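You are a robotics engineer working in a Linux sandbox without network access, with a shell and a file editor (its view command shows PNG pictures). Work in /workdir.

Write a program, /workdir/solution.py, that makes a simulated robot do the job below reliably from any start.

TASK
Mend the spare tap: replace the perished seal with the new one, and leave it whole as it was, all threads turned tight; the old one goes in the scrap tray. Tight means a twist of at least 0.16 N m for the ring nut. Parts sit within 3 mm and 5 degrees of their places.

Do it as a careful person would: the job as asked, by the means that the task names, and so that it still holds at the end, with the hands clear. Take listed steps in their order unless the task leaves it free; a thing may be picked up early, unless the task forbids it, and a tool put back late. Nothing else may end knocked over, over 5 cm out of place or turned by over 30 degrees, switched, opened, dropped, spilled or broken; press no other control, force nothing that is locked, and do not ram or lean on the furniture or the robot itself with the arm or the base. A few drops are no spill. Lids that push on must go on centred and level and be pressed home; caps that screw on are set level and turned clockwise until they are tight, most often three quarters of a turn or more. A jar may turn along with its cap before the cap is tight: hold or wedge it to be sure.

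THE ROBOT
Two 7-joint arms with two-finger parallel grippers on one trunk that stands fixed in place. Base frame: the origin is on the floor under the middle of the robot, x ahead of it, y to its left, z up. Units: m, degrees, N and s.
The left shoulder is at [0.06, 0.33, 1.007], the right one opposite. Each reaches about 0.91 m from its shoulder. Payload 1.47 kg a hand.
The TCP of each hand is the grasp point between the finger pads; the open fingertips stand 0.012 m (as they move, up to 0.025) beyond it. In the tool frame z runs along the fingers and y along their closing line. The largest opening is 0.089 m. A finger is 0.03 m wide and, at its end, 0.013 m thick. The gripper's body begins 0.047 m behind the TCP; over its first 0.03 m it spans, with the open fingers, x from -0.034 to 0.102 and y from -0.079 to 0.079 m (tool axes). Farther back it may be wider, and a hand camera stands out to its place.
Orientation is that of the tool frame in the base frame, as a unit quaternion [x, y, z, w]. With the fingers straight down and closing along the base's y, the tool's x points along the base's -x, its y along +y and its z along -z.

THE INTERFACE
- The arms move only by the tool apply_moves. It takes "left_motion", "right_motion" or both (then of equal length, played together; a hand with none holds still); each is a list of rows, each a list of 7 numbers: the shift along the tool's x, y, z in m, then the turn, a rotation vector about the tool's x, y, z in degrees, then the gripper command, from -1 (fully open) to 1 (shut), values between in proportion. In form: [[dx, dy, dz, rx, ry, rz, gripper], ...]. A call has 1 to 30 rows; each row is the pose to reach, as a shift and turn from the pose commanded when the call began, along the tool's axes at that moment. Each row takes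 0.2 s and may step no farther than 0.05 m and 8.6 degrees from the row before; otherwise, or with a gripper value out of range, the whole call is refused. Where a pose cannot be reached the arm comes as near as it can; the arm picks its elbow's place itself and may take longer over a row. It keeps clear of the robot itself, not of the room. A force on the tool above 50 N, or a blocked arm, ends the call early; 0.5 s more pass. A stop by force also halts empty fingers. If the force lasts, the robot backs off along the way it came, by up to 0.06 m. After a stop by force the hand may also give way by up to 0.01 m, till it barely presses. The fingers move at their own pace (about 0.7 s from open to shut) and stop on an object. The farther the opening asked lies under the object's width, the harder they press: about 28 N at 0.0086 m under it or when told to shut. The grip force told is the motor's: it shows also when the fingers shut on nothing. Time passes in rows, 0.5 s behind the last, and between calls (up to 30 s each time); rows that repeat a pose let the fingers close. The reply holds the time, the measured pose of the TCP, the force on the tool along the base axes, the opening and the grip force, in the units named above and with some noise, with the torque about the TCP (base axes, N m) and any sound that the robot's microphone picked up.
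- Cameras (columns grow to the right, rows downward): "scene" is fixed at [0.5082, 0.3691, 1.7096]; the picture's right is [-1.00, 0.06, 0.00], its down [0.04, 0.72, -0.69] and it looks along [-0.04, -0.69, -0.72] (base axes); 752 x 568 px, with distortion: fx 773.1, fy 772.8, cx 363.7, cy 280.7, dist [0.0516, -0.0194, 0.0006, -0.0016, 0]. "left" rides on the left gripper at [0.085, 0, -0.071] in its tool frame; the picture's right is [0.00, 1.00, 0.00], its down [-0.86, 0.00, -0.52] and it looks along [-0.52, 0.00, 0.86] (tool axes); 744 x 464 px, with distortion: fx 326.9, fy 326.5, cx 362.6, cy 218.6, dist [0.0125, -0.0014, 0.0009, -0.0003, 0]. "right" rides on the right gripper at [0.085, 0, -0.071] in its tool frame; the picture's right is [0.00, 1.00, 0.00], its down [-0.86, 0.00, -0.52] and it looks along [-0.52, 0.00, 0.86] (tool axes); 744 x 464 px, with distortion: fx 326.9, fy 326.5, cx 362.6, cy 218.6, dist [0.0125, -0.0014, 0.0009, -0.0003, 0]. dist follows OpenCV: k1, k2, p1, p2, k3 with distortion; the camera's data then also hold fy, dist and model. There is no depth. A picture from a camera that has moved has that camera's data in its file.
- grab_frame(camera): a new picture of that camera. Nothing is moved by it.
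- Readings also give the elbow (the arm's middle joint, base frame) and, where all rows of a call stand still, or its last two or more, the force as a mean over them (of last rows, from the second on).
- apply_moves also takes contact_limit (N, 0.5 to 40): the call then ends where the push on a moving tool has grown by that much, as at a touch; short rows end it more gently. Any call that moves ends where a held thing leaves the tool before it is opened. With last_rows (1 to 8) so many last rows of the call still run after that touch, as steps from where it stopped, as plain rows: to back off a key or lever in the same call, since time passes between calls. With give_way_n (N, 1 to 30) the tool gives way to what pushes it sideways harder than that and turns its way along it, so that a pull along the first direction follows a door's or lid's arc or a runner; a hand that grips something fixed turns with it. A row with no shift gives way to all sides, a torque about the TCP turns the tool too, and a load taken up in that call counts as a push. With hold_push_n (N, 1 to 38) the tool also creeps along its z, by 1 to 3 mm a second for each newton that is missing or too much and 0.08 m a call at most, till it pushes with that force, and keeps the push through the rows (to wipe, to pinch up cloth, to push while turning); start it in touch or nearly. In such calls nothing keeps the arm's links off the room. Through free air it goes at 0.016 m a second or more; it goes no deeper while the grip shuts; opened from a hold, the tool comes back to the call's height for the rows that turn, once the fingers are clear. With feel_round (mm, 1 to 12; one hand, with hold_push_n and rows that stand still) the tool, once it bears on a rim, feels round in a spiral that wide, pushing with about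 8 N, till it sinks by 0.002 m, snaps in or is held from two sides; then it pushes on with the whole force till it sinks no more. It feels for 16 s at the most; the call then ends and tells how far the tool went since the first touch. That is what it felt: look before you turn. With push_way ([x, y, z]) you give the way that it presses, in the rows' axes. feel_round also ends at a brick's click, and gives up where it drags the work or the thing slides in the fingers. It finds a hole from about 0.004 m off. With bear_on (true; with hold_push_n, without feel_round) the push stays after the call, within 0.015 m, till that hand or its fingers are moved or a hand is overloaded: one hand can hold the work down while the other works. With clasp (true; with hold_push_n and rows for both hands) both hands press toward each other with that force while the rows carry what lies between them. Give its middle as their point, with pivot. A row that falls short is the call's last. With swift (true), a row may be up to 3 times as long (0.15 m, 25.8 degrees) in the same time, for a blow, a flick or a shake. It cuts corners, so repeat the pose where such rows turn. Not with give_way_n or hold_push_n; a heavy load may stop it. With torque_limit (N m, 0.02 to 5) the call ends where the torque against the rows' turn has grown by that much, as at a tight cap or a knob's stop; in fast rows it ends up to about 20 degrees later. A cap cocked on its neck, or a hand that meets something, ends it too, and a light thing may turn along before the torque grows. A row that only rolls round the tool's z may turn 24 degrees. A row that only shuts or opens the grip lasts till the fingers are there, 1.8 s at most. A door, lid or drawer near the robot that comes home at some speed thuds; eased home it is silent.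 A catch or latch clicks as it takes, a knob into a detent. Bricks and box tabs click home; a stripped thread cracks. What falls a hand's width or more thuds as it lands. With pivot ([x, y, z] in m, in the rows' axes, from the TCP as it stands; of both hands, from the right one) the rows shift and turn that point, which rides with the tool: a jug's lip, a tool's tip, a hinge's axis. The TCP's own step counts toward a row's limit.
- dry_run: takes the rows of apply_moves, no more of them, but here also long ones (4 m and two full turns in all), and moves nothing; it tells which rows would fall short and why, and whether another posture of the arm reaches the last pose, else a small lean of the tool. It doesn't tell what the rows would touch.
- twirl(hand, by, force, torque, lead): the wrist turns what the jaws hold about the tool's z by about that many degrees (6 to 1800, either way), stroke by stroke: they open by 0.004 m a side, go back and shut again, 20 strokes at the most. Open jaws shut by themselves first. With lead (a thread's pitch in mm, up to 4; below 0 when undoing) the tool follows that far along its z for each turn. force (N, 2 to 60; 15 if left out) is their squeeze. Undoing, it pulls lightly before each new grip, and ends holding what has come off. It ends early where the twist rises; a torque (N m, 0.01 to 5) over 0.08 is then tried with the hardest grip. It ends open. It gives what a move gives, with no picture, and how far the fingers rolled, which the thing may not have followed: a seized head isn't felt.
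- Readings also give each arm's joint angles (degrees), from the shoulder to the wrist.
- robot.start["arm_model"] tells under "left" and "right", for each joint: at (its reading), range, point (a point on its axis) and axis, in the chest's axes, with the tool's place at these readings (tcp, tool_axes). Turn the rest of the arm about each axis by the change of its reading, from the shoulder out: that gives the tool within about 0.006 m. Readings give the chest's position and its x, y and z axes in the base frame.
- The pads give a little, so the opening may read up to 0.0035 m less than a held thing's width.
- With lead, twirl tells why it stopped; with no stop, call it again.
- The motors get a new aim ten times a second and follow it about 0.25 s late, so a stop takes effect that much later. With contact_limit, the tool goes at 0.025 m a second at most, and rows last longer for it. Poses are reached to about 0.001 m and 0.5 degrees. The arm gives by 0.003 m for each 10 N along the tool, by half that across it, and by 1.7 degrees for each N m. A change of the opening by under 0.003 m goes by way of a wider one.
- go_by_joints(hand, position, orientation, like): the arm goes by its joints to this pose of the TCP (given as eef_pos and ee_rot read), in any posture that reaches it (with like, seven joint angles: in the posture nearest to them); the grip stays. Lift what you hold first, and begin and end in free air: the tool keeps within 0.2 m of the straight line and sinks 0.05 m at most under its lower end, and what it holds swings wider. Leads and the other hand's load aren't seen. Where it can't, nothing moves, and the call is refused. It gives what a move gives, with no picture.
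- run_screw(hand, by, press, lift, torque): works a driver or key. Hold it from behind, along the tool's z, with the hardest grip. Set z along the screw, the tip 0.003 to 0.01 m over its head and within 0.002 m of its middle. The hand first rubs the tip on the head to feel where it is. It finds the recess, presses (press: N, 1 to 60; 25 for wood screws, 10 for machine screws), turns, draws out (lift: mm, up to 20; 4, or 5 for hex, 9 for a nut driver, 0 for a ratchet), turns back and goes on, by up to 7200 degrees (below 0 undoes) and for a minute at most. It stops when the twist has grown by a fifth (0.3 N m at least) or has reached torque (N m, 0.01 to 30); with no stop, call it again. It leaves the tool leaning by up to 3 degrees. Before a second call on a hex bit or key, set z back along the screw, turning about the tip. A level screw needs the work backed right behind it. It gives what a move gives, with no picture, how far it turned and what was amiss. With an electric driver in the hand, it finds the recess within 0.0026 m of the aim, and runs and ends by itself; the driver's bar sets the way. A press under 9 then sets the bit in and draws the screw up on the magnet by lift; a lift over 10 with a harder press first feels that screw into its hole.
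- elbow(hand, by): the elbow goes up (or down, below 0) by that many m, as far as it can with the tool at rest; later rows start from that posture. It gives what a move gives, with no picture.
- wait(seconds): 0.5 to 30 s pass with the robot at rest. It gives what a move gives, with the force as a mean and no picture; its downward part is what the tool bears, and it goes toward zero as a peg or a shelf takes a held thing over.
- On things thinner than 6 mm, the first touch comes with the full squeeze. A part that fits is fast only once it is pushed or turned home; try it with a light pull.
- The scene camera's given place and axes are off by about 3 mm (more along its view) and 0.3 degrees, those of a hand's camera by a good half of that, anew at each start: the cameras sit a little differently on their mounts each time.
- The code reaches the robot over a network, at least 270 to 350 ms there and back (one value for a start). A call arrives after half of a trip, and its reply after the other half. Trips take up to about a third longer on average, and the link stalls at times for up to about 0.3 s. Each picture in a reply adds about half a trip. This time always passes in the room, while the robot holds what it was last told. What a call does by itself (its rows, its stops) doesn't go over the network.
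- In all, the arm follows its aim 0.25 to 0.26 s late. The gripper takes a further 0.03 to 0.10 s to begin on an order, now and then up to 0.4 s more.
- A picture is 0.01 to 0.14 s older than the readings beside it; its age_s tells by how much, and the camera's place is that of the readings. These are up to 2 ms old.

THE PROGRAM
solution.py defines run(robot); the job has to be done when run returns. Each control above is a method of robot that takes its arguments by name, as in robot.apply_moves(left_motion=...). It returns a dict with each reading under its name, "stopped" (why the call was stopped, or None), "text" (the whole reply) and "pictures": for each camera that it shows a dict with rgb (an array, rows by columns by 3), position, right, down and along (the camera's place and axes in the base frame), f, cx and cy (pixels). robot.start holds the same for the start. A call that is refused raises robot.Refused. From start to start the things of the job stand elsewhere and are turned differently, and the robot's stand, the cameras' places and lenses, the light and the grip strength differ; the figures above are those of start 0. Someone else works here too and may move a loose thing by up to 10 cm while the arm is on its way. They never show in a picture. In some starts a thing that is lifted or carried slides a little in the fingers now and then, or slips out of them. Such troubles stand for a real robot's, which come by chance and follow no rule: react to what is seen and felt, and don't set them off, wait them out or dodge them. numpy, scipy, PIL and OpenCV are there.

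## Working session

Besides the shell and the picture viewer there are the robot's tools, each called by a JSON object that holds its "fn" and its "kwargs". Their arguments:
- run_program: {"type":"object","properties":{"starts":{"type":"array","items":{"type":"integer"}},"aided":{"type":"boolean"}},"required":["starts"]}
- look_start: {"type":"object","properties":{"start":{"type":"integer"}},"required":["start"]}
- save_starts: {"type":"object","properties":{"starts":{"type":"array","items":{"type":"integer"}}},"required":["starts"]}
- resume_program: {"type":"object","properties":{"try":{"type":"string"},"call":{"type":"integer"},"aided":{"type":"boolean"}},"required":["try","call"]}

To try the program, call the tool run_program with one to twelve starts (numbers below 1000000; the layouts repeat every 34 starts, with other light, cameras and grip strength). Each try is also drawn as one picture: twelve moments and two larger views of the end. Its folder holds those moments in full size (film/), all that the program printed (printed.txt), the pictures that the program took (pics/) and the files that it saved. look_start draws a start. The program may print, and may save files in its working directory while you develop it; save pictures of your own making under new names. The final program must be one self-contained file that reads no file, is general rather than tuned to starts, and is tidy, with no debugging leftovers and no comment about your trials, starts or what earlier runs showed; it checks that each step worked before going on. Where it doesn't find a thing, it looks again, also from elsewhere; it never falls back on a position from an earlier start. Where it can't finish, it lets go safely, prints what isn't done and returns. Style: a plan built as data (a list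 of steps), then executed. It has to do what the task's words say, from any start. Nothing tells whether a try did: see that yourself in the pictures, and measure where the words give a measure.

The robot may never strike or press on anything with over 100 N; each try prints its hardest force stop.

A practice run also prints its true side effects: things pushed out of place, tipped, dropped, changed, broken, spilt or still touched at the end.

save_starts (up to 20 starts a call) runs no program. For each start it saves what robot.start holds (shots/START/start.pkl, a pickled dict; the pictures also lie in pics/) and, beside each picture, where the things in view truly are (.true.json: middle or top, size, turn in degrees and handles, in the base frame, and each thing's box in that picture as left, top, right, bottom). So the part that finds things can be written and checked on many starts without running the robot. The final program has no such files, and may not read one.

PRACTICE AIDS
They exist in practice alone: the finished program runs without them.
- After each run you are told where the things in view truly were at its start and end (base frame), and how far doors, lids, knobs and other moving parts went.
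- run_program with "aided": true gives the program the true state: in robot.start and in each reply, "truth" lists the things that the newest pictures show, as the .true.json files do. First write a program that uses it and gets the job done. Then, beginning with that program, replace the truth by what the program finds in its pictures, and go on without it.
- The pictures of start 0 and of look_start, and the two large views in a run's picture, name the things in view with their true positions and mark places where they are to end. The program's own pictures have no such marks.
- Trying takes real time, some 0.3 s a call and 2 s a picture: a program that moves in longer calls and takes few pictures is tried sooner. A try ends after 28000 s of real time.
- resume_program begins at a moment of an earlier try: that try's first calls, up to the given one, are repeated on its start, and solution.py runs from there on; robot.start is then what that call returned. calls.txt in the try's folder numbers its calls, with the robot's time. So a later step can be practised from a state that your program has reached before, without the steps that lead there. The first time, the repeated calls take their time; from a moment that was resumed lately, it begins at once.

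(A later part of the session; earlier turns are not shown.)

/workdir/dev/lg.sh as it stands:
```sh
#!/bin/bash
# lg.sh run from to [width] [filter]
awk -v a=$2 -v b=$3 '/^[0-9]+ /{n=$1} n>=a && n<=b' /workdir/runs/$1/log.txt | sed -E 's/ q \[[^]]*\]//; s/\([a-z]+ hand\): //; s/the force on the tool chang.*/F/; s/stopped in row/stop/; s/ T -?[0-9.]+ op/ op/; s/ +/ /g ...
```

```bash
cd /workdir; dev/lg.sh 041_start216 36 46 130; echo ...; dev/lg.sh 041_start216 47 150 130 sight | awk 'NR%3==0' | tail -n 6; dev/lg.sh 041_start216 140 166 130
```

```text
36 4 [0.5811 -0.0736 1.1016] y27 l0 F [0.2 -0.2 -0.5] op 0.0553
INDUCED drop
37 1 [0.5811 -0.0736 1.1016] y27 l0 F [-0.1 -0.1 -0.2] op 0.0684
38 1 [0.5811 -0.0736 1.1016] y27 l0 F [-0.1 0. 0.] op 0.0
!! Setback (take the shroud off): the held thing left the tool (induced)
STEP take the shroud off 1
39 1 [0.5811 -0.0736 1.1015] y27 l0 F [0.1 -0.1 0.1] op 0.0699
40 4 [0.5807 -0.0746 1.138] y27 l0 F [-0.6 -0.3 0.5] op 0.0699
41 p11 sight shroud [0.5811 -0.0742 1.0754] t0 y-2.5 [0.03 0.73 1. 0.32] err [-2.8 -3.1 40.9] T39
42 14 [0.4855 -0.061 1.129] y0 l55 F [0.1 0.3 -0.4] op 0.0699
43 p12
44 0 hpol [0.4858 -0.0603 1.1287] y0 l55 F [1. -0.3 -0.3] op 0.0701
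45 9 [0.5106 -0.1019 1.1412] y28 l48 F [0.2 0. -0.1] op 0.0699
46 0 hpol [0.5107 -0.1019 1.142] y28 l48 F [-0.4 0.4 -0.1] op 0.0705
...
71 p22 sight shroud [0.5006 -0.0278 0.9285] t90 y-131.7 [0.13 0.66 1. 0.4] err [-71.8 32.9 -121.5] T39
83 p27 sight shroud None
101 p33 sight shroud [0.4762 0.0544 0.9287] t90 y-158.6 [0.13 0.83 1. 0.46] err [-102.2 110.9 -121.3] T39
112 p38 sight shroud None
126 p44 sight shroud [0.4742 -0.0176 0.9285] t90 y168.4 [0.15 0.8 1. 0.47] err [-112.9 38.2 -121.5] T39
140 p50 sight shroud None
140 p50 sight shroud None
141 0 hpol [0.4944 -0.3738 1.051] y-150 l40 F [-0.3 -0.8 0.3] op 0.0739
142 29 [0.6796 -0.1201 1.0574] y8 l30 F [0. 0. 0.9] op 0.0739
143 7 [0.7053 -0.0848 1.062] y30 l40 F [0. -0. -0.1] op 0.0739
144 p51
145 10 [0.6896 -0.0317 1.0628] y-0 l40 F [0.3 -0.4 0.2] op 0.0739
146 p52 sight shroud [0.8972 -0.0519 0.9286] t90 y8.8 [0.13 1. 1. 0.53] err [310.9 34.4 -121.4] T39
147 16 [0.5735 -0.3845 1.0768] y-60 l20 F [-0.1 -0.2 0.1] op 0.0743
148 p53
149 6 [0.545 -0.3354 1.0502] y-60 l40 F [0.3 0. 0.2] op 0.0738
150 p54 sight shroud [0.6367 -0.4939 0.9249] t76 y179.1 [0.36 0.99 0.98 0.76] err [52.7 -437.9 -121.4] T39
151 12 [0.6325 -0.4779 1.0055] y-93 l56 F [-11.5 22. -0.1] op 0.0775
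!! Setback (take the shroud off): the arm fell short
STEP take the shroud off 2
152 1 [0.6345 -0.4768 1.0065] y-93 l56 F [-8.9 22.3 0.7] op 0.0739
153 3 [0.6346 -0.477 1.0065] y-93 l56 F [-8.7 23. -1.4] op 0.0739
154 p55 sight shroud None
155 7 [0.6374 -0.418 1.0527] y-89 l40 F [-0.3 -0. 0.] op 0.0702
!! Setback (take the shroud off): the arm fell short
STEP take the shroud off 3
156 1 [0.6374 -0.418 1.0526] y-89 l40 F [0.2 -0.1 0.1] op 0.0702
157 3 [0.6374 -0.418 1.0526] y-89 l40 F [0.2 0.1 0.2] op 0.0702
158 p56 sight shroud None
159 10 [0.5803 -0.4165 1.0504] y-60 l40 F [-0.1 0. 0.2] op 0.0702
160 p57
161 4 [0.5803 -0.4162 1.0516] y-60 l40 F [-0. -0. 0.4] op 0.0702
162 p58 sight shroud [0.6544 -0.4931 0.9263] t76 y-179.1 [0.54 1. 1. 0.94] err [70.5 -437.1 -119.8] T39
163 0 hpol [0.5803 -0.4161 1.0513] y-60 l40 F [0. -0.9 0.2] op 0.0702
164 24 [0.6514 -0.4789 1.0047] y89 l32 F [-16.7 26.7 1.] op 0.0778
!! Setback (take the shroud off): the arm fell short
STEP take the shroud off 4
165 1 [0.6537 -0.4776 1.0061] y90 l31 F [-15.1 26.6 1.7] op 0.0706 stop 1 the held thing left the tool; the comma
!! Setback (take the shroud off): stop 1 the held thing left the tool; the commanded pose is now the measured one
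STEP take the shroud off 5
166 1 [0.6537 -0.4775 1.006] y90 l31 F [0.3 2.4 0.5] op 0.0708
```

```bash
cd /workdir && dev/lg.sh 041_start235 26 175 125 'sight|STEP|!!|hold|stop|heard' | sed -E 's/ F \[[^]]*\]//; s/sight handle //' | cut -c1-110
```

```text
!! Setback (take the handle off): the held thing left the tool (induced)
STEP take the handle off 1
29 p8 None
33 p10 [0.4383 -0.161 1.0535] t0 y155.6 [0.03 0.28 1. 0.14] err [-127.6 -125. 158.] T175
38 p12 [0.3416 -0.1192 0.9188] t90 y-78.3 [0.13 0.97 0.97 0.51] err [-202.7 -133.6 2.4] T175
46 p14 None
51 p16 [0.4261 -0.2972 0.9187] t90 y-68.9 [0.33 0.29 0.89 0.43] err [-81.4 -300.7 2.3] T175
55 p18 [0.5116 -0.0473 0.9253] t175 y47.1 [0.5 0.64 1. 0.76] err [0.6 0.5 -0.4] T175
58 p19 [0.5126 -0.0481 0.9256] t175 y49.0 [0.55 0.7 1. 0.83] err [0.7 0.5 -0.1] T175
64 p20 [0.5128 -0.0472 1.0628] t176 y44.2 [0.44 0.76 0.97 0.75] err [-1. 1.2 -1.3] T175
 hold handle [1.2 -1.4 -0.2] [-0. -0. 4.8] True
67 9 c [0.5965 -0.2314 0.9261] y-70 l61 op 0.0372 stop 7 F
79 p22 [0.6052 -0.3102 0.9187] t90 y-11.8 [0.44 0.68 1. 0.71] err [-4.4 -1. -0.7] T90
!! Setback (take the handle off): the handle is not standing up
STEP take the handle off 2
82 p23 [0.6052 -0.3109 0.9187] t90 y-11.2 [0.44 0.89 1. 0.79] err [-4.5 -1.3 -0.7] T90
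84 p24 [0.6077 -0.3147 0.9189] t90 y-8.7 [0.56 0.72 0.86 0.85] err [-2.5 -3.5 -0.5] T90
89 p25 [0.6076 -0.3141 0.9931] t93 y-9.3 [0.49 0.75 0.66 0.79] err [-1.9 -1.3 -5.9] T90
 hold handle [-0.3 0.2 2.5] [-2.8 -3.4 -0.7] True
93 9 c [0.6088 -0.4037 0.9328] y-48 l59 op 0.0078 stop 8 F
102 p27 [0.5806 -0.3896 0.9187] t90 y-60.0 [0.4 0.86 1. 0.75] err [-2.3 0.5 -0.7] T90
!! Setback (take the handle off): the handle is not standing up
STEP take the handle off 3
105 p28 [0.5813 -0.3901 0.9188] t90 y-60.2 [0.41 0.88 1. 0.76] err [-1.6 -0.2 -0.6] T90
107 p29 [0.5786 -0.3871 0.9187] t90 y-59.6 [0.2 0.41 0.89 0.37] err [-4.1 3.2 -0.6] T90
111 p31 [0.5813 -0.3946 0.9207] t104 y-59.6 [0.48 0.86 1. 0.82] err [-1.9 -4.4 -1.2] T90
113 23 c [0.6228 -0.4123 0.932] y-48 l21 op 0.0229 stop 22 F
114 4 c [0.6243 -0.4111 0.9319] y-48 l21 op 0.0229 stop 3 F
!! Setback (take the handle off): something is in the way of the handle
STEP take the handle off 4
117 p32 [0.5797 -0.3907 0.9227] t104 y-58.9 [0.36 0.68 0.7 0.63] err [-3.3 -0.1 0.7] T90
120 p33 [0.5814 -0.397 0.9227] t104 y-58.2 [0.42 0.91 1. 0.78] err [-1.3 -6. 0.8] T90
123 14 c [0.5823 -0.3894 0.9603] y40 l24 op 0.0468 stop 8 F
124 9 c [0.5828 -0.3891 0.9602] y40 l24 op 0.0468 stop 3 F
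!! Setback (take the handle off): something is in the way of the handle
STEP take the handle off 5
127 p34 [0.5838 -0.4005 0.9236] t115 y-56.8 [0.55 0.93 1. 0.92] err [-2.4 -8.4 -0.6] T90
130 p35 [0.5821 -0.3935 0.9263] t115 y-57.8 [0.31 0. 1. 0.12] err [-4.4 -1.8 2.1] T90
134 p37 [0.5841 -0.3935 0.9187] t90 y-59.2 [0.38 0.91 1. 0.74] err [-1.5 -2. -0.7] T90
136 p38 [0.5806 -0.3893 0.9185] t90 y-56.5 [0.2 0.37 0.89 0.35] err [-4. 3.7 -0.9] T90
141 p40 [0.5819 -0.3902 0.9192] t90 y-58.9 [0.41 0.88 1. 0.76] err [-3.5 1.4 -0.2] T90
148 p41 [0.5837 -0.3921 0.9935] t91 y-58.6 [0.59 0.65 0.67 0.85] err [-3.5 2.3 -11.2] T90
 hold handle [0.1 0.5 4.3] [1.1 -12.1 0.1] True
153 9 c [0.5493 -0.4702 0.93] y151 l61 op 0.0078 stop 7 F
162 p43 [0.5809 -0.4666 0.9186] t90 y132.2 [0.42 0.84 1. 0.75] err [-0. 0.3 -0.8] T90
!! Setback (take the handle off): the handle is not standing up
STEP take the handle off 6
165 p44 [0.5813 -0.4666 0.9187] t90 y132.8 [0.45 0.73 1. 0.74] err [0.3 -0.1 -0.7] T90
167 p45 [0.5812 -0.4685 0.9186] t90 y132.0 [0.39 0.7 1. 0.67] err [0.4 -1.4 -0.8] T90
173 p46 [0.585 -0.4728 0.9908] t95 y126.9 [0.34 0.57 0.87 0.57] err [5.8 -2. -7.8] T91
 hold handle [3.5 2.3 6.8] [3.5 2.3 5.8] True
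```

```bash
cd /workdir; ls; wc -l src/*; cat build.sh; ls dev; ls runs | tail -20
```

```text
build.sh
dev
pics
runs
shots
solution.py
src
start0
tab.py
  117 src/a_geom.py
  180 src/b_view.py
  175 src/bb_shape.py
  150 src/c_parts.py
  289 src/d_arm.py
  183 src/e_bench.py
  159 src/f_scout.py
  304 src/g_handler.py
  206 src/h_job.py
 1763 total
#!/bin/bash
# usage: build.sh [extra files...]
cd /workdir && cat src/*.py "$@" > solution.py && python3 -c "import ast;ast.parse(open('solution.py').read())" && wc -l solution.py
a1.py
acc.py
acc2.py
calshape.py
cam.py
count
data.py
e1.py
e2.py
e3.py
e4.py
e5.py
ed.py
fall.py
faultlist.py
faults.py
hooks.py
kin.py
lg.sh
lib0.py
m1.py
maps
mem.py
mock.py
mont.py
off.py
params.json
probe.py
reg.py
regc.py
s1.py
shp.py
stubs.py
sum.sh
t1.py
t2.py
t3.py
t4.py
tcol.py
tfp.py
thold.py
tseek.py
vz.py
x1.py
x2.py
x3.py
x4.py
xbase.py
xl.sh
039_start219
039_start220
039_start221
039_start222
040_start223
040_start224
040_start225
040_start226
040_start227
040_start229
040_start230
040_start231
040_start232
040_start233
041_start204
041_start216
041_start226
041_start228
041_start234
041_start235
```

```bash
cd /workdir; cat src/a_geom.py src/b_view.py src/bb_shape.py
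```

```text
"""Mends the spare tap: strips it, changes the seal and puts it together again."""
import re
from contextlib import suppress
from copy import copy
from dataclasses import dataclass, field
from functools import cached_property, lru_cache
from itertools import accumulate, combinations, islice, product, takewhile

import cv2
import numpy as np
from scipy import ndimage
from scipy.optimize import least_squares
from scipy.spatial.distance import cdist
from scipy.spatial.transform import Rotation


class Setback(Exception):
    """A step went wrong in a way that another go may mend."""


class Loss(Setback):
    """A thing was searched for all over the bench, in vain."""


# ---------------------------------------------------------------- geometry

UP = np.array([0.0, 0.0, 1.0])


def turn(degrees):
    """Rotation matrix of a rotation vector."""
    return cv2.Rodrigues(np.radians(degrees, dtype=float))[0]


def pose(position=(0, 0, 0), axes=np.eye(3)):
    matrix = np.eye(4)
    matrix[:3, :3], matrix[:3, 3] = axes, position
    return matrix


def nudge(six):
    """Pose of a shift (m) and a rotation vector (degrees)."""
    return pose(six[:3], turn(six[3:]))


def nudges(sixes, frame):
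    """Movements of the base frame for many shifts and turns, given about a frame's origin along its axes."""
    moves = np.tile(np.eye(4), (len(sixes), 1, 1))
    moves[:, :3, :3], moves[:, :3, 3] = Rotation.from_rotvec(sixes[:, 3:], degrees=True).as_matrix(), sixes[:, :3]
    return frame @ moves @ np.linalg.inv(frame)


def six_of(matrix):
    return np.r_[matrix[:3, 3], Rotation.from_matrix(matrix[:3, :3]).as_rotvec(degrees=True)]


def apply(matrix, points):
    return points @ matrix[:3, :3].T + matrix[:3, 3]


def unit(vectors):
    return vectors / (np.linalg.norm(vectors, axis=-1, keepdims=True) + 1e-12)


def raised(matrix, by):
    return pose(UP * by) @ matrix


def heading(degrees):
    angle = np.radians(degrees)
    return np.stack([np.cos(angle), np.sin(angle), 0 * angle], -1)


def bearing(vector):
    return np.degrees(np.arctan2(vector[1], vector[0]))


def wrap(degrees):
    return (degrees + 180) % 360 - 180


def upright(position, yaw=0.0):
    return pose(position, turn(UP * yaw))


def tilt_of(matrix):
    return np.degrees(np.arccos(np.clip(matrix[2, 2], -1, 1)))


FINGERS_DOWN = np.diag([1.0, -1.0, -1.0])


def tool(position, yaw, lean=0.0):
    """Tool pose with the camera towards yaw and the fingers leaning that way."""
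    return pose(position, turn(UP * yaw) @ turn([0, -lean, 0]) @ FINGERS_DOWN)


def swing_and_yaw(matrix):
    """Splits a tool's orientation into its lean (a rotation vector) and its yaw."""
    back = -matrix[:3, 2]
    axis = np.array([-back[1], back[0], 0])
    size = np.linalg.norm(axis)
    swing = axis / max(size, 1e-9) * np.degrees(np.arctan2(size, back[2]))
    return swing, bearing(turn(-swing) @ matrix[:3, 0])


def grid(centre, half, step):
    """A level square of points round the centre."""
    ticks = np.arange(-round(half / step), round(half / step) + 1) * step
    x, y = np.meshgrid(ticks, ticks, indexing="ij")
    return np.stack([x, y, 0 * x], -1) + centre


def blur(image, sigma):
    return cv2.GaussianBlur(image, (0, 0), sigma)


# ---------------------------------------------------------------- pictures

class View:
    """A white-balanced picture with the camera that took it."""

    def __init__(self, picture):
        axes = np.transpose([picture["right"], picture["down"], picture["along"]])
        self.pose = self.given = pose(picture["position"], axes)     # as it truly is, and as it is said to be
        self.focal = np.array([picture["f"], picture["fy"]])
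        self.middle = np.array([picture["cx"], picture["cy"]])
        self.dist = picture["dist"]
        self.hand = self.opening = None     # of the hand that carries the camera
        rgb = picture["rgb"].astype(np.float32)
        light = rgb.mean(2, keepdims=True)
        exposed = (light[..., 0] > 25) & (light[..., 0] < 235)
        self.rgb = rgb / np.median((rgb / (light + 1e-3))[exposed], 0)
        self.shade = np.log(self.rgb.mean(2) + 15)

    def project(self, points):
        local = (points - self.pose[:3, 3]) @ self.pose[:3, :3]
        x, y = np.moveaxis(local[..., :2] / np.maximum(local[..., 2:], 1e-3), -1, 0)
        k1, k2, p1, p2, _ = self.dist
        r = np.minimum(x * x + y * y, 3)
        gain = 1 + k1 * r + k2 * r * r + 2 * p1 * y + 2 * p2 * x
        return np.stack([x * gain + p2 * r, y * gain + p1 * r], -1) * self.focal + self.middle

    def shows(self, points):
        pixels = self.project(points)
        return ((pixels > 2) & (pixels < np.array(self.shade.shape[::-1]) - 3)).all(-1)

    def sample(self, image, points, outside=0.0):
        """The image's values where a two-dimensional array of points shows."""
        pixels = self.project(points).astype(np.float32)
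        return cv2.remap(image, pixels, None, cv2.INTER_LINEAR, borderValue=[outside] * 3)

    def texture(self, points):
        """The fine grain on a grid of points, with strong edges damped."""
        flat = self.sample(self.shade, points, np.nan)
        return np.tanh(np.nan_to_num(blur(flat, 0.8) - blur(flat, 3)) / 0.08)

    @cached_property
    def tints(self):
        """How much each pixel is of each colour, from 0 to 1."""
        r, g, b = cv2.split(blur(self.rgb, 0.7))
        warmth, hue = (r - b) / (r + 20), (g - b) / (abs(r - b) + 10)
        amounts = {
            "red": np.minimum((r - g) / (r + 20) - 0.2, 0.6 - 1.6 * hue) / 0.25,
            "blue": ((b - r) / (b + 20) - 0.15) / 0.3,
            "yellow": np.minimum((g - b) / (g + 20) - 0.2, (g - 0.55 * r) / (r + 20) * 3) / 0.3,
            "brass": np.maximum(np.minimum((g - b) / (g + 20) - 0.03, g / 200 - 0.3) / 0.15, (g - 180) / 30),
            "brown": np.min([warmth - 0.1, 0.86 - g / (r + 1), 0.55 - hue, hue - 0.08], 0) / 0.1,
            "white": np.minimum((g - 85) / 50, 2.5 - 10 * abs(warmth)),
        }
        amounts["chrome"] = amounts["white"]
        return {colour: np.clip(amount, 0, 1) for colour, amount in amounts.items()}

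    @cached_property
    def edges(self):
        """Edges as vectors at twice their angle, so that both senses agree; sharp first, then ever wider."""
        soft = np.sqrt(blur(self.rgb, 0.7) + 10)
        slopes = ((cv2.Sobel(soft, -1, 1, 0) + 1j * cv2.Sobel(soft, -1, 0, 1)) ** 2).mean(2)
        slopes /= cv2.dilate(abs(slopes), np.ones((3, 3))) + 2.0
        sharp = np.dstack([slopes.real, slopes.imag]).astype(np.float32)
        return {width: blur(sharp, sigma) * float(np.hypot(1, sigma / 0.9)) for width, sigma in enumerate((0.4, 1.2, 2.5))}

    def without(self, faces, colours):
        """The view for a wide search for these colours, blank where the faces show."""
        cover = np.zeros(self.shade.shape, np.uint8)
        for corners in np.rint(self.project(faces[self.shows(faces).any(1)])).astype(np.int32):
            cv2.fillConvexPoly(cover, corners, 1)
        free = 1 - cv2.dilate(cover, np.ones((7, 7)))
        rest = copy(self)
        rest.edges = {2: self.edges[2] * free[..., None]}
        rest.tints = {colour: self.tints[colour] * free for colour in set(colours)}
        return rest


def likeness(first, second):
    """Local correlation of two textures."""
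    spread = (blur(first * first, 4) + 0.01) * (blur(second * second, 4) + 0.01)
    return blur(first * second, 4) / np.sqrt(spread)


def find_stand(views, radius=0.053):
    """Where most views agree on the red stand of the tap, or None."""
    step, best, where = 0.005, 1.15, None
    size = 2 * round(radius / step) - 1
    disc = cv2.getStructuringElement(cv2.MORPH_ELLIPSE, (size, size)).astype(np.float32)
    reds = [view.tints["red"] for view in views]
    for height in np.arange(0.6, 1.15, 0.01):
        points = grid([0.55, 0, height], 0.65, step)
        shares = [cv2.filter2D(view.sample(red, points), -1, disc / disc.sum()) for view, red in zip(views, reds)]
        votes = np.sqrt(np.maximum(shares, 0)).sum(0)
        if votes.max() > best:
            best, where = votes.max(), points.reshape(-1, 3)[votes.argmax()]
    return where


def texture_matches(views, centre, step, reach, half=14):
    """Pairs of (view, ray) that meet on the same speck of the worktop."""
    points = grid(centre, 0.26, step)
    flats = [view.texture(points) for view in views]
    wide = half + reach
    spots = range(wide, len(points) - wide, 2 * half)
    for (a, b), i, j in product(combinations(range(len(views)), 2), spots, spots):
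        patch = flats[a][i - half:i + half + 1, j - half:j + half + 1]
        if not patch.all():
            continue
        window = flats[b][i - wide:i + wide + 1, j - wide:j + wide + 1]
        score = cv2.matchTemplate(window, patch, cv2.TM_CCOEFF_NORMED)
        u, v = np.unravel_index(score.argmax(), score.shape)
        if score[u, v] > 0.65 and 0 < min(u, v) and max(u, v) < 2 * reach:
            low, top, high = np.transpose([score[u - 1:u + 2, v], score[u, v - 1:v + 2]])
            shift = np.array([u, v]) - reach + (low - high) / (2 * (low + high - 2 * top))
            ends = (views[a], points[i, j]), (views[b], points[i, j] + np.r_[shift, 0] * step)
            yield [(view.given, apply(np.linalg.inv(view.pose), point)) for view, point in ends]


def calibrate(views, centre):
    """The hand camera's error on its mount and the worktop's height."""
    unknown = np.r_[np.zeros(6), centre[2]]
    for step, reach in (0.002, 12), (0.0012, 4):
        matches = list(texture_matches(views, np.r_[centre[:2], unknown[6]], step, reach))
        if len(matches) < 25:
            raise Setback("the pictures of the worktop do not agree")
        given, rays = (np.array([[end[k] for end in match] for match in matches]) for k in (0, 1))

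        def gaps(x):
            cameras = given @ nudge(x[:6])
            ways = np.einsum("nkij,nkj->nki", cameras[..., :3, :3], rays)
            hits = cameras[..., :3, 3] + ways * ((x[6] - cameras[..., 2, 3]) / ways[..., 2])[..., None]
            return np.r_[(hits[:, 0] - hits[:, 1])[:, :2].ravel() / 0.0004, x[:3] / 0.002, x[3:6] / 0.3]

        for loss in "soft_l1", "cauchy":
            unknown = least_squares(gaps, unknown, loss=loss, x_scale=[1e-3] * 3 + [0.2] * 3 + [1e-3]).x
        for view in views:
            view.pose = view.given @ nudge(unknown[:6])
    return nudge(unknown[:6]), unknown[6]


class Worktop:
    """A map of the bare worktop: the places whose grain two views agree on."""

    STEP = 0.002

    def __init__(self, views, centre):
        self.points = grid(centre, 0.5, self.STEP)
        grains = [view.texture(self.points) for view in views]
        pairs = list(combinations(range(len(views)), 2))
        agreement = np.array([likeness(grains[a], grains[b]) for a, b in pairs])
        means = np.array([(grains[a] + grains[b]) / 2 for a, b in pairs])
        self.grain = np.take_along_axis(means, agreement.argmax(0)[None], 0)[0]
        bare = ndimage.binary_closing(agreement.max(0) > 0.65, iterations=3)
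        self.bare = ndimage.binary_opening(bare, iterations=5)
        self.margin = self.headroom = self.brink = None

    def read(self, layer, points):
        cells = np.rint((points[..., :2] - self.points[0, 0, :2]) / self.STEP).astype(int)
        return layer[tuple(np.moveaxis(cells.clip(0, len(layer) - 1), -1, 0))]

    def complete(self, columns, shoulder):
        """Counts in what known things hide; the air before the worktop's edge is free for the hand."""
        hid = np.zeros_like(self.bare)
        for x, y, radius, _ in columns:
            hid |= np.hypot(self.points[..., 0] - x, self.points[..., 1] - y) < radius + 0.03
        pieces, _ = ndimage.label(ndimage.binary_closing(self.bare | ndimage.binary_fill_holes(hid), iterations=5))
        middle = len(pieces) // 2
        known = pieces == pieces[middle, middle]
        outward = (self.points - shoulder) * [1, 1, 0]
        distance = np.linalg.norm(outward, axis=-1)
        before = np.any([self.read(known, shoulder + outward * k) for k in np.arange(1, 4, 0.15)], 0)
        free = known | (before & (distance < distance[middle, middle]))
        before_edge = ndimage.binary_opening(free & ~known, iterations=10)
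        self.margin, self.headroom, self.brink = (self.depth(area) for area in (known, free, ~before_edge))

    def depth(self, area):
        """How far each place lies inside an area; negative outside."""
        return (ndimage.distance_transform_edt(area) - ndimage.distance_transform_edt(~area)) * self.STEP


# ---------------------------------------------------------------- shapes and how they show in pictures

def lathe(*profile, sides=36):
    """Rows of corners of a turned body, from its profile (radius, height) in mm."""
    round_about = heading(np.linspace(0, 360, sides, endpoint=False))
    return np.array([max(radius, 0.1) * round_about + UP * height for radius, height in profile]) / 1000


def block(low, high, chamfer=0):
    """Rows of corners of a box between two corners in mm; its top may be chamfered."""
    square, half = np.array([[1, -1, 0], [1, 1, 0], [-1, 1, 0], [-1, -1, 0]]), np.subtract(high, low) / 2
    top = [(half, half[2] - chamfer), (half - chamfer, half[2])] if chamfer else [(half, half[2])]
    levels = (half / 100, -half[2]), (half, -half[2]), *top, (half / 100, half[2])
    return (np.array([square * size + UP * level for size, level in levels]) + half + low) / 1000


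def pipe(radius, start, end, round_end=False):
    """Rows of corners of a round bar between two points in mm."""
    way = np.subtract(end, start)
    dome = heading(np.array([0, 30, 60, 90]))[:, :2] if round_end else np.array([[1, 0], [0, 0]])
    rows = lathe((0, 0), (radius, 0), *(dome * radius + [0, np.linalg.norm(way)]), sides=20)
    return apply(pose(np.divide(start, 1000), Rotation.align_vectors(way, UP)[0].as_matrix()), rows)


class Shape:
    """A surface of four-cornered faces, made from bodies (colour, rows of corners)."""

    def __init__(self, *bodies):
        faces, colours, ends, pairs = [], [], [], []
        for colour, rows in bodies:
            beside, above = np.roll(rows, -1, 1), np.roll(rows, -1, 0)
            index = len(colours) + np.arange(rows[..., 0].size).reshape(rows.shape[:2])
            faces += [*np.stack([rows, beside, np.roll(beside, -1, 0), above], 2).reshape(-1, 4, 3)]
            colours += [*np.repeat(np.broadcast_to(colour, len(rows)), rows.shape[1])]
            for axis, other in enumerate((beside, above)):
                ends += [*np.stack([rows, other], 2).reshape(-1, 2, 3)]
                pairs += [*np.stack([index, np.roll(index, 1, axis)], 2).reshape(-1, 2)]
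        self.faces, self.colours, ends = np.array(faces), np.array(colours), np.array(ends)
        spans = np.cross(self.faces[:, 2] - self.faces[:, 0], self.faces[:, 3] - self.faces[:, 1])
        self.normals = unit(spans)
        counts = np.ceil(np.linalg.norm(ends[:, 1] - ends[:, 0], axis=1) / 0.0045 - 0.1).astype(int)
        shares = np.concatenate([(np.arange(count) + 0.5) / count for count in counts])[:, None]
        starts, ways = np.repeat(ends[:, 0], counts, 0), np.repeat(ends[:, 1] - ends[:, 0], counts, 0)
        self.marks, self.strokes = starts + shares * ways, ways / np.repeat(counts, counts)[:, None]
        self.pairs = np.repeat(pairs, counts, 0)
        dice, areas = np.random.default_rng(0), np.linalg.norm(spans, axis=1)
        self.spotted = dice.choice(len(areas), 300, p=areas / areas.sum())
        self.spots = np.einsum("nk,nki->ni", dice.dirichlet([1.5] * 4, 300), self.faces[self.spotted])
        self.middle = self.spots.mean(0)


def hidden(view, points, things):
    """Which points lie behind a face of the things (shape, pose)."""
    pixels = view.project(points)
    gone = np.zeros(len(points), bool)
    for shape, where in things:
        faces, normals = apply(where, shape.faces), shape.normals @ where[:3, :3].T
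        corners, levels = view.project(faces), (faces[:, 0] * normals).sum(1)
        near = ((corners.max(1) > pixels.min(0)) & (corners.min(1) < pixels.max(0))).all(1)
        near &= normals @ view.pose[:3, 3] > levels
        corners = corners[near]
        covered = points @ normals[near].T < levels[near] - 0.0006
        for start, end in zip(corners.transpose(1, 0, 2), np.roll(corners, -1, 1).transpose(1, 0, 2)):
            outward = (end - start) @ [[0, 1], [-1, 0]]
            covered &= pixels @ outward.T <= (start * outward).sum(1)
        gone |= covered.any(1)
    return gone


class Outline:
    """The edges and colours that a shape at a pose should show in one view, with other things before it."""

    def __init__(self, view, shape, where, others=None):
        self.view = view
        normals = shape.normals @ where[:3, :3].T
        sight = unit(view.pose[:3, 3] - apply(where, shape.faces.mean(1)))
        facing = (normals * sight).sum(1)
        # Bare metal is bright only where it mirrors the ceiling rather than the dark worktop.
        mirrored = np.clip((2 * facing * normals[:, 2] - sight[:, 2]) / 0.3, 0.15, 1)
        light = np.where(np.isin(shape.colours, ("chrome", "brass")), mirrored, 1) * (facing > 0)
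        one, other = shape.pairs.T
        crease = (normals[one] * normals[other]).sum(1) < 0.85
        contrast = np.maximum(abs(light[one] - light[other]), 0.5 * crease * np.minimum(light[one], light[other]))
        shown = np.flatnonzero(contrast > 0.07)
        lit = np.flatnonzero((light * (facing > 0.2))[shape.spotted] > 0.7)
        marks, spots = apply(where, shape.marks[shown]), apply(where, shape.spots[lit])
        points, count = np.r_[marks, spots], len(marks)
        seen = own = ~hidden(view, points, [(shape, where)])
        if others is not None:
            seen = own & view.shows(points) & ~hidden(view, points, others)
        along = (view.project(marks + shape.strokes[shown] @ where[:3, :3].T) - view.project(marks)) @ [1, 1j]
        weights, across = contrast[shown] * abs(along), -(along / (abs(along) + 1e-9)) ** 2
        self.whole, self.part = weights[own[:count]].sum(), weights[seen[:count]].sum()
        self.marks = marks[seen[:count]]
        self.wanted = (np.c_[across.real, across.imag] * weights[:, None])[seen[:count]]
        colours = shape.colours[shape.spotted[lit]]
        self.spots = {colour: spots[seen[count:] & (colours == colour)] for colour in set(colours[seen[count:]])}

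    def thinned(self):
        """The outline with just enough points for a wide search."""
        weights = np.linalg.norm(self.wanted, axis=1)
        kept = np.searchsorted(np.cumsum(weights), (np.arange(60) + 0.5) / 60 * weights.sum())
        self.marks, self.wanted = self.marks[kept], unit(self.wanted[kept]) * self.part / 60
        self.spots = {colour: spots[::4] for colour, spots in self.spots.items()}
        return self

    def match(self, moves, width):
        """For each movement, the length of outline that lies on edges, and the share of the colours that show."""
        def at(image, points):
            return self.view.sample(image, points @ moves[:, :3, :3].transpose(0, 2, 1) + moves[:, None, :3, 3])

        if len(self.marks) < 5:
            return np.zeros((2, len(moves)))
        edges = np.einsum("nki,ki->n", at(self.view.edges[width], self.marks), self.wanted)
        colours = sum(at(self.view.tints[colour], spots).sum(1) for colour, spots in self.spots.items())
        return np.array([edges, 0 * edges + colours * self.part / max(sum(map(len, self.spots.values())), 1)])


@dataclass
class Sighting:
    """How well a shape at a pose agrees with the pictures, each from 0 to about 1."""

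    pose: np.ndarray
    edges: float
    colour: float
    visible: float

    @property
    def merit(self):
        return (self.edges + 0.4 * self.colour) * min(1.0, 1.6 * self.visible) * min(1.0, 0.4 + 2 * self.colour)


def agreement(outlines, moves, width):
    """The agreement of edges and of colours for each movement."""
    total = sum(outline.part for outline in outlines) + 1e-9
    return np.concatenate([sum(outline.match(batch, width) for outline in outlines)
                           for batch in np.array_split(moves, len(moves) // 2000 + 1)], 1) / total


def fit(views, shape, where, spread, others, axes=np.eye(3)):
    """Settles a shape on the pictures' edges; spread is the doubt about its shifts and turns along the axes."""
    dice, spread = np.random.default_rng(0), np.array(spread, float)
    frame, matt = pose(apply(where, shape.middle), axes), "chrome" not in shape.colours
    mean, scatter, found = np.zeros(6), np.eye(6), where
    for width, rounds in (2, 3), (1, 3), (0, 7):
        outlines = [Outline(view, shape, found, others(view)) for view in views]
        undo = where @ np.linalg.inv(found)
        for _ in range(rounds):
            tries = dice.multivariate_normal(mean, scatter, 25 * np.count_nonzero(spread) ** 2 // 2 + 30)
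            edges, colour = agreement(outlines, nudges(tries * spread, frame) @ undo, width)
            merits = edges + (0.1 + 0.15 * width * matt) * colour - 0.004 * (tries ** 2).sum(1)
            best = tries[np.argsort(merits)[-len(tries) // 7:]]
            scatter = 0.1 * scatter + 0.9 * (best - mean).T @ (best - mean) / len(best)
            mean = best.mean(0)
        found = nudges(mean[None] * spread, frame)[0] @ where
    outlines = [Outline(view, shape, found, others(view)) for view in views]
    visible = max(outline.part / (outline.whole + 1e-9) for outline in outlines)
    return Sighting(found, *agreement(outlines, np.eye(4)[None], 0)[:, 0], visible)


def candidates(views, shape, starts, reach, step=0.005):
    """The likeliest distinct poses among the starts, each shifted about the level by up to reach."""
    shifts = grid(np.zeros(3), reach, step).reshape(-1, 3)
    moves = nudges(np.c_[shifts, 0 * shifts], np.eye(4))
    ranked = []
    for where in starts:
        edges, colour = agreement([Outline(view, shape, where).thinned() for view in views], moves, 2)
        merits = edges + 0.4 * colour
        ranked += [(merits[index], moves[index] @ where) for index in np.argsort(merits)[-40:]]
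    kept = []
    for _, where in sorted(ranked, key=lambda each: -each[0]):
        spots = apply(where, shape.spots[:20])
        if all(abs(spots - other).max() > 0.018 for other in kept):
            kept.append(spots)
            yield where
```

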